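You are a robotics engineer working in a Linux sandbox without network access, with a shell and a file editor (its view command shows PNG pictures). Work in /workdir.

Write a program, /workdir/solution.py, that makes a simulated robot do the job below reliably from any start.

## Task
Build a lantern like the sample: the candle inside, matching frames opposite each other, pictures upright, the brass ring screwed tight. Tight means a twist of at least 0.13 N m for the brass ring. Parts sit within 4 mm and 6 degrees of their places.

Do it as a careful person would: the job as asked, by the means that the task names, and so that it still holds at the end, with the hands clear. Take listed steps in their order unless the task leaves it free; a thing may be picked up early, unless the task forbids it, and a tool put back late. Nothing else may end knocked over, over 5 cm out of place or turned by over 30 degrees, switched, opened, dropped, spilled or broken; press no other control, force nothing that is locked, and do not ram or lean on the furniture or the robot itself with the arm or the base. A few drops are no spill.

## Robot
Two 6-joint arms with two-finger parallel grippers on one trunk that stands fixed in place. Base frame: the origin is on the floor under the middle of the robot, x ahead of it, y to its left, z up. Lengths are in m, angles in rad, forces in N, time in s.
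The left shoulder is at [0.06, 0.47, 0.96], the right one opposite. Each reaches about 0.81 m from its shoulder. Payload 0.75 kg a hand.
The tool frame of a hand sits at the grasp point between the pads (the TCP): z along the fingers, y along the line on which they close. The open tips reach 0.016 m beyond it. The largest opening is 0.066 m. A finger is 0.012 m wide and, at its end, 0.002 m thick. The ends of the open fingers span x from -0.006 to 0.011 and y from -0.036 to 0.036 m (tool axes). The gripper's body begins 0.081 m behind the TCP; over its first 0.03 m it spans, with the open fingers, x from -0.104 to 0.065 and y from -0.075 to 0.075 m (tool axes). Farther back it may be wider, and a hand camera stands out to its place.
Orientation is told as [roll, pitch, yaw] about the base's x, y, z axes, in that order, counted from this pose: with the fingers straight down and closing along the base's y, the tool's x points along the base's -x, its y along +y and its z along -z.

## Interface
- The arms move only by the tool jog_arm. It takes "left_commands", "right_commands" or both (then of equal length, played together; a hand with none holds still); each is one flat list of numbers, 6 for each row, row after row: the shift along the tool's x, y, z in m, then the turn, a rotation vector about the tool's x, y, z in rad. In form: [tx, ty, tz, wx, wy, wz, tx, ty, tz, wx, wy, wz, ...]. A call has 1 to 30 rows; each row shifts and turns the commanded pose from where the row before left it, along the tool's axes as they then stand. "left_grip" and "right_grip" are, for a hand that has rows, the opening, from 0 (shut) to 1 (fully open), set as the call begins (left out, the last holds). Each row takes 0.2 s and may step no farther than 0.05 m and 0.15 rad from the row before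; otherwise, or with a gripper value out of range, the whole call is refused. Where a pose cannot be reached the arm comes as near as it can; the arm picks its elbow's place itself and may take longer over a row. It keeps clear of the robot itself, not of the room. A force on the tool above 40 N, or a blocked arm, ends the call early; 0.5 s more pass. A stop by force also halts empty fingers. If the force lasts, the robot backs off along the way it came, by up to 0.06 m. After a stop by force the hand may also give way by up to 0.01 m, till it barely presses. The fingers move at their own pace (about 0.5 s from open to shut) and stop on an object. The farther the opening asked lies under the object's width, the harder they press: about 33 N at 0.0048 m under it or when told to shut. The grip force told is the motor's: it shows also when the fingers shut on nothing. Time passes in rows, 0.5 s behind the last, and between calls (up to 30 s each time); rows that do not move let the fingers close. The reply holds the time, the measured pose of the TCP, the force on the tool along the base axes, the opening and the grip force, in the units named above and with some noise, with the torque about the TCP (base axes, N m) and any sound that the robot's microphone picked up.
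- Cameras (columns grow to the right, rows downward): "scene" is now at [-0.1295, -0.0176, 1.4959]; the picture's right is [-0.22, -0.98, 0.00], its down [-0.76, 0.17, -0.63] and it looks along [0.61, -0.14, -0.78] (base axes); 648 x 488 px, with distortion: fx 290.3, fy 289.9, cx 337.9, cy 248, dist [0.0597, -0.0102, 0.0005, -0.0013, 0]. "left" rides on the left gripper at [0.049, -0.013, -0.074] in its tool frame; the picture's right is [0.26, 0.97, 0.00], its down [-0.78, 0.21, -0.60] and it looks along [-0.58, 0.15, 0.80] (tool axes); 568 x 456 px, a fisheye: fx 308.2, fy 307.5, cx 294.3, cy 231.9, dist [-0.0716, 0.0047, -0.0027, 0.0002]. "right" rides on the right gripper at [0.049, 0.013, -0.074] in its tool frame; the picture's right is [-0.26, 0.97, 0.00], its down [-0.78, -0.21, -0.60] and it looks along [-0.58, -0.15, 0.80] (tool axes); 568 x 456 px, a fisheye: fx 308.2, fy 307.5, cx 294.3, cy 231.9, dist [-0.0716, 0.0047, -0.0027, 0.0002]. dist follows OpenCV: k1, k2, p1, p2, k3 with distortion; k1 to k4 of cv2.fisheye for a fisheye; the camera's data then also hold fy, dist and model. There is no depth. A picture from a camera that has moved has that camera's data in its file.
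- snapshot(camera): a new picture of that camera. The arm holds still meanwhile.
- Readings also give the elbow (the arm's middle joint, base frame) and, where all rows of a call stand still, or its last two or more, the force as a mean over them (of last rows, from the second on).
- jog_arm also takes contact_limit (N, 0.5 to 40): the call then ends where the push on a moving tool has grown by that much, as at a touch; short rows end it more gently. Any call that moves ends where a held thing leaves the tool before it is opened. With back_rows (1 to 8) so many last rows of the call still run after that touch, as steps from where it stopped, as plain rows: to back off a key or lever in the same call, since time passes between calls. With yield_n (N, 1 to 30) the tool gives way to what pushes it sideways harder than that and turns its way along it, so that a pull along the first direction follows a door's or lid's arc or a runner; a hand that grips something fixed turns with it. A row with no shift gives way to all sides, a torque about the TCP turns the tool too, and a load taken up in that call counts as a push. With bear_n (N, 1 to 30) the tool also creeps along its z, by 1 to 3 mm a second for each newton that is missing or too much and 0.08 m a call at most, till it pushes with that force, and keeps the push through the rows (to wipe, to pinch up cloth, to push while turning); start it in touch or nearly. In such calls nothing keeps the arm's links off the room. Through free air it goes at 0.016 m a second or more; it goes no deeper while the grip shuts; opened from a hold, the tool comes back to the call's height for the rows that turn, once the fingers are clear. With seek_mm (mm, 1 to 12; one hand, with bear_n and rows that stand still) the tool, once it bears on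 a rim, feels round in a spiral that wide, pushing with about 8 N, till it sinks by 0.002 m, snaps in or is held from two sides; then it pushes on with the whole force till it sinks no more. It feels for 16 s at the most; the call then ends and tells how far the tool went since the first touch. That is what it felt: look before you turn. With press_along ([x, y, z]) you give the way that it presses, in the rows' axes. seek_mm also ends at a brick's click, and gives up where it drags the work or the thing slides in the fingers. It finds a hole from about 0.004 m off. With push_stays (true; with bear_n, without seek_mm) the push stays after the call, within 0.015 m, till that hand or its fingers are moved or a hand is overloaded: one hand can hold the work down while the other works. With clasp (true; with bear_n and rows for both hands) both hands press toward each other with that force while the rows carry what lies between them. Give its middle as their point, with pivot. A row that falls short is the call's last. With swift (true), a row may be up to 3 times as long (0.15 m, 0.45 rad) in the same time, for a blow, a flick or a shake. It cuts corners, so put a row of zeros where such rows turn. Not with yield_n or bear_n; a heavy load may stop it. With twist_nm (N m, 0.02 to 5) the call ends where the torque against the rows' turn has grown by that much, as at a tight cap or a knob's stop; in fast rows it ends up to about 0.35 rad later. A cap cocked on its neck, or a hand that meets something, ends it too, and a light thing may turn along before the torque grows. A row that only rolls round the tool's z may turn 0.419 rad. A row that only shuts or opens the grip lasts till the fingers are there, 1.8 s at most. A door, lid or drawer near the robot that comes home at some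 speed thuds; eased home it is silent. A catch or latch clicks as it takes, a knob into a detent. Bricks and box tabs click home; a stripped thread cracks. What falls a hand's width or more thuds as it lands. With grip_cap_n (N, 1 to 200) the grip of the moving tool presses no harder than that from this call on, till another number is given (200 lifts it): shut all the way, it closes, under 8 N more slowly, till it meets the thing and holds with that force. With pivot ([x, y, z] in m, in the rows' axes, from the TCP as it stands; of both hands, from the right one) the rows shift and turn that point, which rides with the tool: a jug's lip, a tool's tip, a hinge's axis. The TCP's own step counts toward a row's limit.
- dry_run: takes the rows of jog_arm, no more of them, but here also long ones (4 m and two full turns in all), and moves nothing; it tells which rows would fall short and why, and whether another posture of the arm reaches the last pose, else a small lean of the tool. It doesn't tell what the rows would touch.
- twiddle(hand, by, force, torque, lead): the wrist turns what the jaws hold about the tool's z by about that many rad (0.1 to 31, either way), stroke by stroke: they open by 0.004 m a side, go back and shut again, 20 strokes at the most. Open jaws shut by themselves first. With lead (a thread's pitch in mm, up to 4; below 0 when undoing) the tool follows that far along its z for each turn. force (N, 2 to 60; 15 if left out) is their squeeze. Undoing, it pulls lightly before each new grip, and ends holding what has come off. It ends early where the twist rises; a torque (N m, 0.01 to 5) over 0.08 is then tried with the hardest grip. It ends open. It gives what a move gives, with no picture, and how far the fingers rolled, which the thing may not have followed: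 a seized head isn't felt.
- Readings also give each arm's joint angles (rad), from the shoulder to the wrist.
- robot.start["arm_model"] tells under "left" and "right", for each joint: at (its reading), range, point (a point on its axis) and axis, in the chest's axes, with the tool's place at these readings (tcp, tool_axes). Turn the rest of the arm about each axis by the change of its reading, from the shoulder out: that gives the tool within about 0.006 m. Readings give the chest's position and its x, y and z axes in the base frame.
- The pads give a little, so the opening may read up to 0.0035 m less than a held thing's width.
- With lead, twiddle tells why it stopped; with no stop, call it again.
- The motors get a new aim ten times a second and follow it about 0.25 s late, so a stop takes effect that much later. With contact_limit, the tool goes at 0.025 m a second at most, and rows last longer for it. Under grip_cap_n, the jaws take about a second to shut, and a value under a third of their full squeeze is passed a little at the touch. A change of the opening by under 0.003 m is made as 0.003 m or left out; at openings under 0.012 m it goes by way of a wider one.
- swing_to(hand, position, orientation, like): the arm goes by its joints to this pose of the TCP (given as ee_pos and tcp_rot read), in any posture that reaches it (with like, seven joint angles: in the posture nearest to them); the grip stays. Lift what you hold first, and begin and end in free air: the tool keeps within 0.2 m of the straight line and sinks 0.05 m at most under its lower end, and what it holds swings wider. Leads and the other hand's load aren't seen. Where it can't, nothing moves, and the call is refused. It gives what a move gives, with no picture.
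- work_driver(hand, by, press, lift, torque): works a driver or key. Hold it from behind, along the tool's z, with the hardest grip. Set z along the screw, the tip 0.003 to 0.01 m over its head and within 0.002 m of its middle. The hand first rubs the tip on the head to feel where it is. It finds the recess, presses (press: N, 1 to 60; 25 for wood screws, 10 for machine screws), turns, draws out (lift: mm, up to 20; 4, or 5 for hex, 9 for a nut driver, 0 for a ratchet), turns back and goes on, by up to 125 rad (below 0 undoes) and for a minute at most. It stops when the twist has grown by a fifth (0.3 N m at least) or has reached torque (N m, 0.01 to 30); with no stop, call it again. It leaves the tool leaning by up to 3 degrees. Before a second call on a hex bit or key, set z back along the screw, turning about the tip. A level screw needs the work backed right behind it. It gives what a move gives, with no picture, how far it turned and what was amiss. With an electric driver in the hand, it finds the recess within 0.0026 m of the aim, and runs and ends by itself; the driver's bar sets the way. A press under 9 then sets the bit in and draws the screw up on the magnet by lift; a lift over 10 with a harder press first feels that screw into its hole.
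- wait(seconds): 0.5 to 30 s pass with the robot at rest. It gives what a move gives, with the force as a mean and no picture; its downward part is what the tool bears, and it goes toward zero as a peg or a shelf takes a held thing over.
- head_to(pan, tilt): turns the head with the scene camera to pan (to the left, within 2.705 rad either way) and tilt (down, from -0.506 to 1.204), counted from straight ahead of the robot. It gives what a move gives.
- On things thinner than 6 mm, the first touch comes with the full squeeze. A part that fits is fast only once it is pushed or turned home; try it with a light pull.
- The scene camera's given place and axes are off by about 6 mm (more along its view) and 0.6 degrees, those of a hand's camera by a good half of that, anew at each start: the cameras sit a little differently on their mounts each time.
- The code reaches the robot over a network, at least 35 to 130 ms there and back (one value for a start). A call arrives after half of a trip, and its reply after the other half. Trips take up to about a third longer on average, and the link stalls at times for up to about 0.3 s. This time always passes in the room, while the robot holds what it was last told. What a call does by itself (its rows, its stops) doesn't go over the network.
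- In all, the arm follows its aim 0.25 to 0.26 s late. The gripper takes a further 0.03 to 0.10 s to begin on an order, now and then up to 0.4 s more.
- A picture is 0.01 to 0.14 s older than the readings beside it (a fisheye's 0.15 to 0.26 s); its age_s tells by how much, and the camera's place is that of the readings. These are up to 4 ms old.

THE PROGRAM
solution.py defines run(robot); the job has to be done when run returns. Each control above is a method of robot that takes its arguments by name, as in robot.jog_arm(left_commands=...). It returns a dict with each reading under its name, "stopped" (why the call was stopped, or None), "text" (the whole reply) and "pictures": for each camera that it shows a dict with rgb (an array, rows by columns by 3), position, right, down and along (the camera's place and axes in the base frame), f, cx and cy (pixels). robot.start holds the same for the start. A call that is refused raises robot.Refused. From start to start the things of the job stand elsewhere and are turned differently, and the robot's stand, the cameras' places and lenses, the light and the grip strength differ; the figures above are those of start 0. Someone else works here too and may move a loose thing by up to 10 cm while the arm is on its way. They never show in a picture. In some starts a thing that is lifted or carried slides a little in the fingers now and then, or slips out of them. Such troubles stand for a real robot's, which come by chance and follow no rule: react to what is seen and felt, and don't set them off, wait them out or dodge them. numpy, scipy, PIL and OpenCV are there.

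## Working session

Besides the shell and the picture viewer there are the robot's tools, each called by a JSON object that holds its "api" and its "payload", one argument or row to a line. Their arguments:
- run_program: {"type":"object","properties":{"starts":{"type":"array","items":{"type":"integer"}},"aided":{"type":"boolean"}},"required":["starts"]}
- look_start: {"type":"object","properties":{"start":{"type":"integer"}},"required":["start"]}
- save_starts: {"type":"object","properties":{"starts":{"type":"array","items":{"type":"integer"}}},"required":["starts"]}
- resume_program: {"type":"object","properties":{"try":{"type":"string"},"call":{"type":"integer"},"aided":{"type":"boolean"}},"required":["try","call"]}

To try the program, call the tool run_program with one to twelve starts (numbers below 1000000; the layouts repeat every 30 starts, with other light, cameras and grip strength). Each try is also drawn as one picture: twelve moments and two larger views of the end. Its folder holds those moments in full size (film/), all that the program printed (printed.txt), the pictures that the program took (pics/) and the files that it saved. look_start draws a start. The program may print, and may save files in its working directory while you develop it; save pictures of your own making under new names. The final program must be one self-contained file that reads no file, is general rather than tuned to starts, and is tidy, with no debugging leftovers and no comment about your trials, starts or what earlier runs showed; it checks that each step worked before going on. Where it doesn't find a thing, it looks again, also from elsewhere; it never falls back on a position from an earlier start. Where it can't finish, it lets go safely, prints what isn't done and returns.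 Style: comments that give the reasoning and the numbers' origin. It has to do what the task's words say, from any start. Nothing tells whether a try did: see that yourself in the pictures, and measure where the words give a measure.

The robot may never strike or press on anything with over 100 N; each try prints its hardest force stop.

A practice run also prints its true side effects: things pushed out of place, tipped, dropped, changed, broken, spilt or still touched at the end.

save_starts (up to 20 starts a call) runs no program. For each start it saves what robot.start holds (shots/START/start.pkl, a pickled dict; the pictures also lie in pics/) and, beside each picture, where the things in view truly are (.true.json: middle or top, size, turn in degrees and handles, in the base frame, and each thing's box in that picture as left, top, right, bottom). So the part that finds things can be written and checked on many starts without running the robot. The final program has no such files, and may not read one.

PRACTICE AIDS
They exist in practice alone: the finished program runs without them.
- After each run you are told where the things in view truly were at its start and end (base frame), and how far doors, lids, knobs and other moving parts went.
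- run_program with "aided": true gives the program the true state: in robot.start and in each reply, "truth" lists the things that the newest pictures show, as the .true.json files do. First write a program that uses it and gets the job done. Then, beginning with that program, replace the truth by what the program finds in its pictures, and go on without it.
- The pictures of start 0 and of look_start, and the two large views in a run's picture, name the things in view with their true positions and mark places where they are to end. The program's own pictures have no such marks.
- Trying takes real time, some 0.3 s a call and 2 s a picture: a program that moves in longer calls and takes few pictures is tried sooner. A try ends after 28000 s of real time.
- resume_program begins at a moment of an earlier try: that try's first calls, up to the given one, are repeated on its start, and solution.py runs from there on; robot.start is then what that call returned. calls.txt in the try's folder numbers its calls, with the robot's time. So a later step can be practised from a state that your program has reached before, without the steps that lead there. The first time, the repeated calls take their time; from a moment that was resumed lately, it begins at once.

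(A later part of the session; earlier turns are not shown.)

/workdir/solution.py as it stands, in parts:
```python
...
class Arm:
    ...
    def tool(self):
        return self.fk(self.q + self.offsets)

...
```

```bash
cd /workdir
python3 - <<'EOF'
import cv2,glob,numpy as np
ims=[]
for s in (300,307,310,312,314,316,320,322,324,325):
    d=[x for x in glob.glob(f'runs/03[145]_start{s}')][0]
    P=sorted(glob.glob(d+'/pics/*.png'),key=lambda p:int(p.split('/')[-1].split('_')[0]))
    k=max(i for i in range(len(P)-3) if all('right' in p for p in P[i:i+4]))
    im=cv2.imread(P[k])[0:250,150:430][::-1,::-1].copy(); cv2.putText(im,str(s),(4,18),0,.6,(0,255,255),2); ims.append(im)
cv2.imwrite('tmp/a.png',np.vstack([np.hstack(ims[:5]),np.hstack(ims[5:])]))
EOF
cmp solution.py bak/final_031.py && cmp solution.py runs/035_start329/solution.py && echo "solution.py is the tested file"
grep -n -i -E "NOTE|pickle|open\(|truth|aided|imwrite|debug|todo|start [0-9]|run [0-9]|earlier|practice" solution.py; grep -n "^import\|^from\|print(" solution.py; sed -n 1,22p solution.py; cat runs/03[145]_start3*/printed.txt | cut -c1-90 | sed 's/row [0-9]*/row N/' | sort | uniq -c
```

```text
solution.py is the tested file
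1346:        """Note that a thing must be sought; returns the Trouble to raise."""
14:import collections
15:import functools
16:import itertools
18:import cv2
19:import numpy as np
20:from scipy.optimize import least_squares
21:from scipy.spatial import ConvexHull
22:from scipy.spatial.transform import Rotation
2044:                print(f'Trying again: {trouble}.')
2074:                print(f'The {arm.hand} hand stays where it is: {trouble}.')
2126:        print('The lantern is built.')
2130:        print(f'Giving up: {trouble}. Not in place:',
"""Builds the lantern from its base, candle, posts, frames, roof and ring.

The arms lie some degrees off their readings and have no force sensor, while
the parts fit their holes to 0.4 mm. So the work is done by sight:

- Edge models of the parts are fitted to the hand cameras' pictures.
- Each arm is first calibrated on pictures of the lantern's base.
- One hand sets a part down while the other hand's camera watches it.
- Each step is checked. One that has not worked raises Trouble; what has been
  moved or dropped is then sought, and the step is taken up again.

Lengths are in m and angles in rad, unless a comment or a factor says else.
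"""
import collections
import functools
import itertools

import cv2
import numpy as np
from scipy.optimize import least_squares
from scipy.spatial import ConvexHull
from scipy.spatial.transform import Rotation
     30 The lantern is built.
      2 Trying again: the base is not where it was.
      2 Trying again: the jaws have missed the ring.
      1 Trying again: the left arm stopped in row N (left hand): the held thing left the tool; the
      3 Trying again: the right arm stopped in row N (right hand): the held thing left the tool; t
      1 Trying again: the right hand has met something.
```

View /workdir/tmp/a.png

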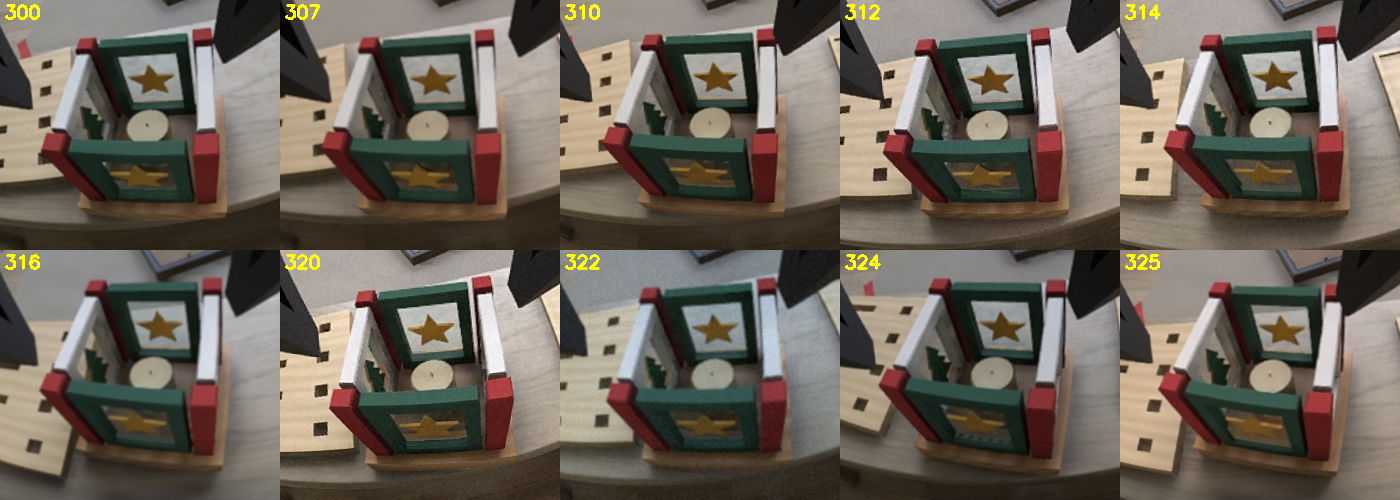

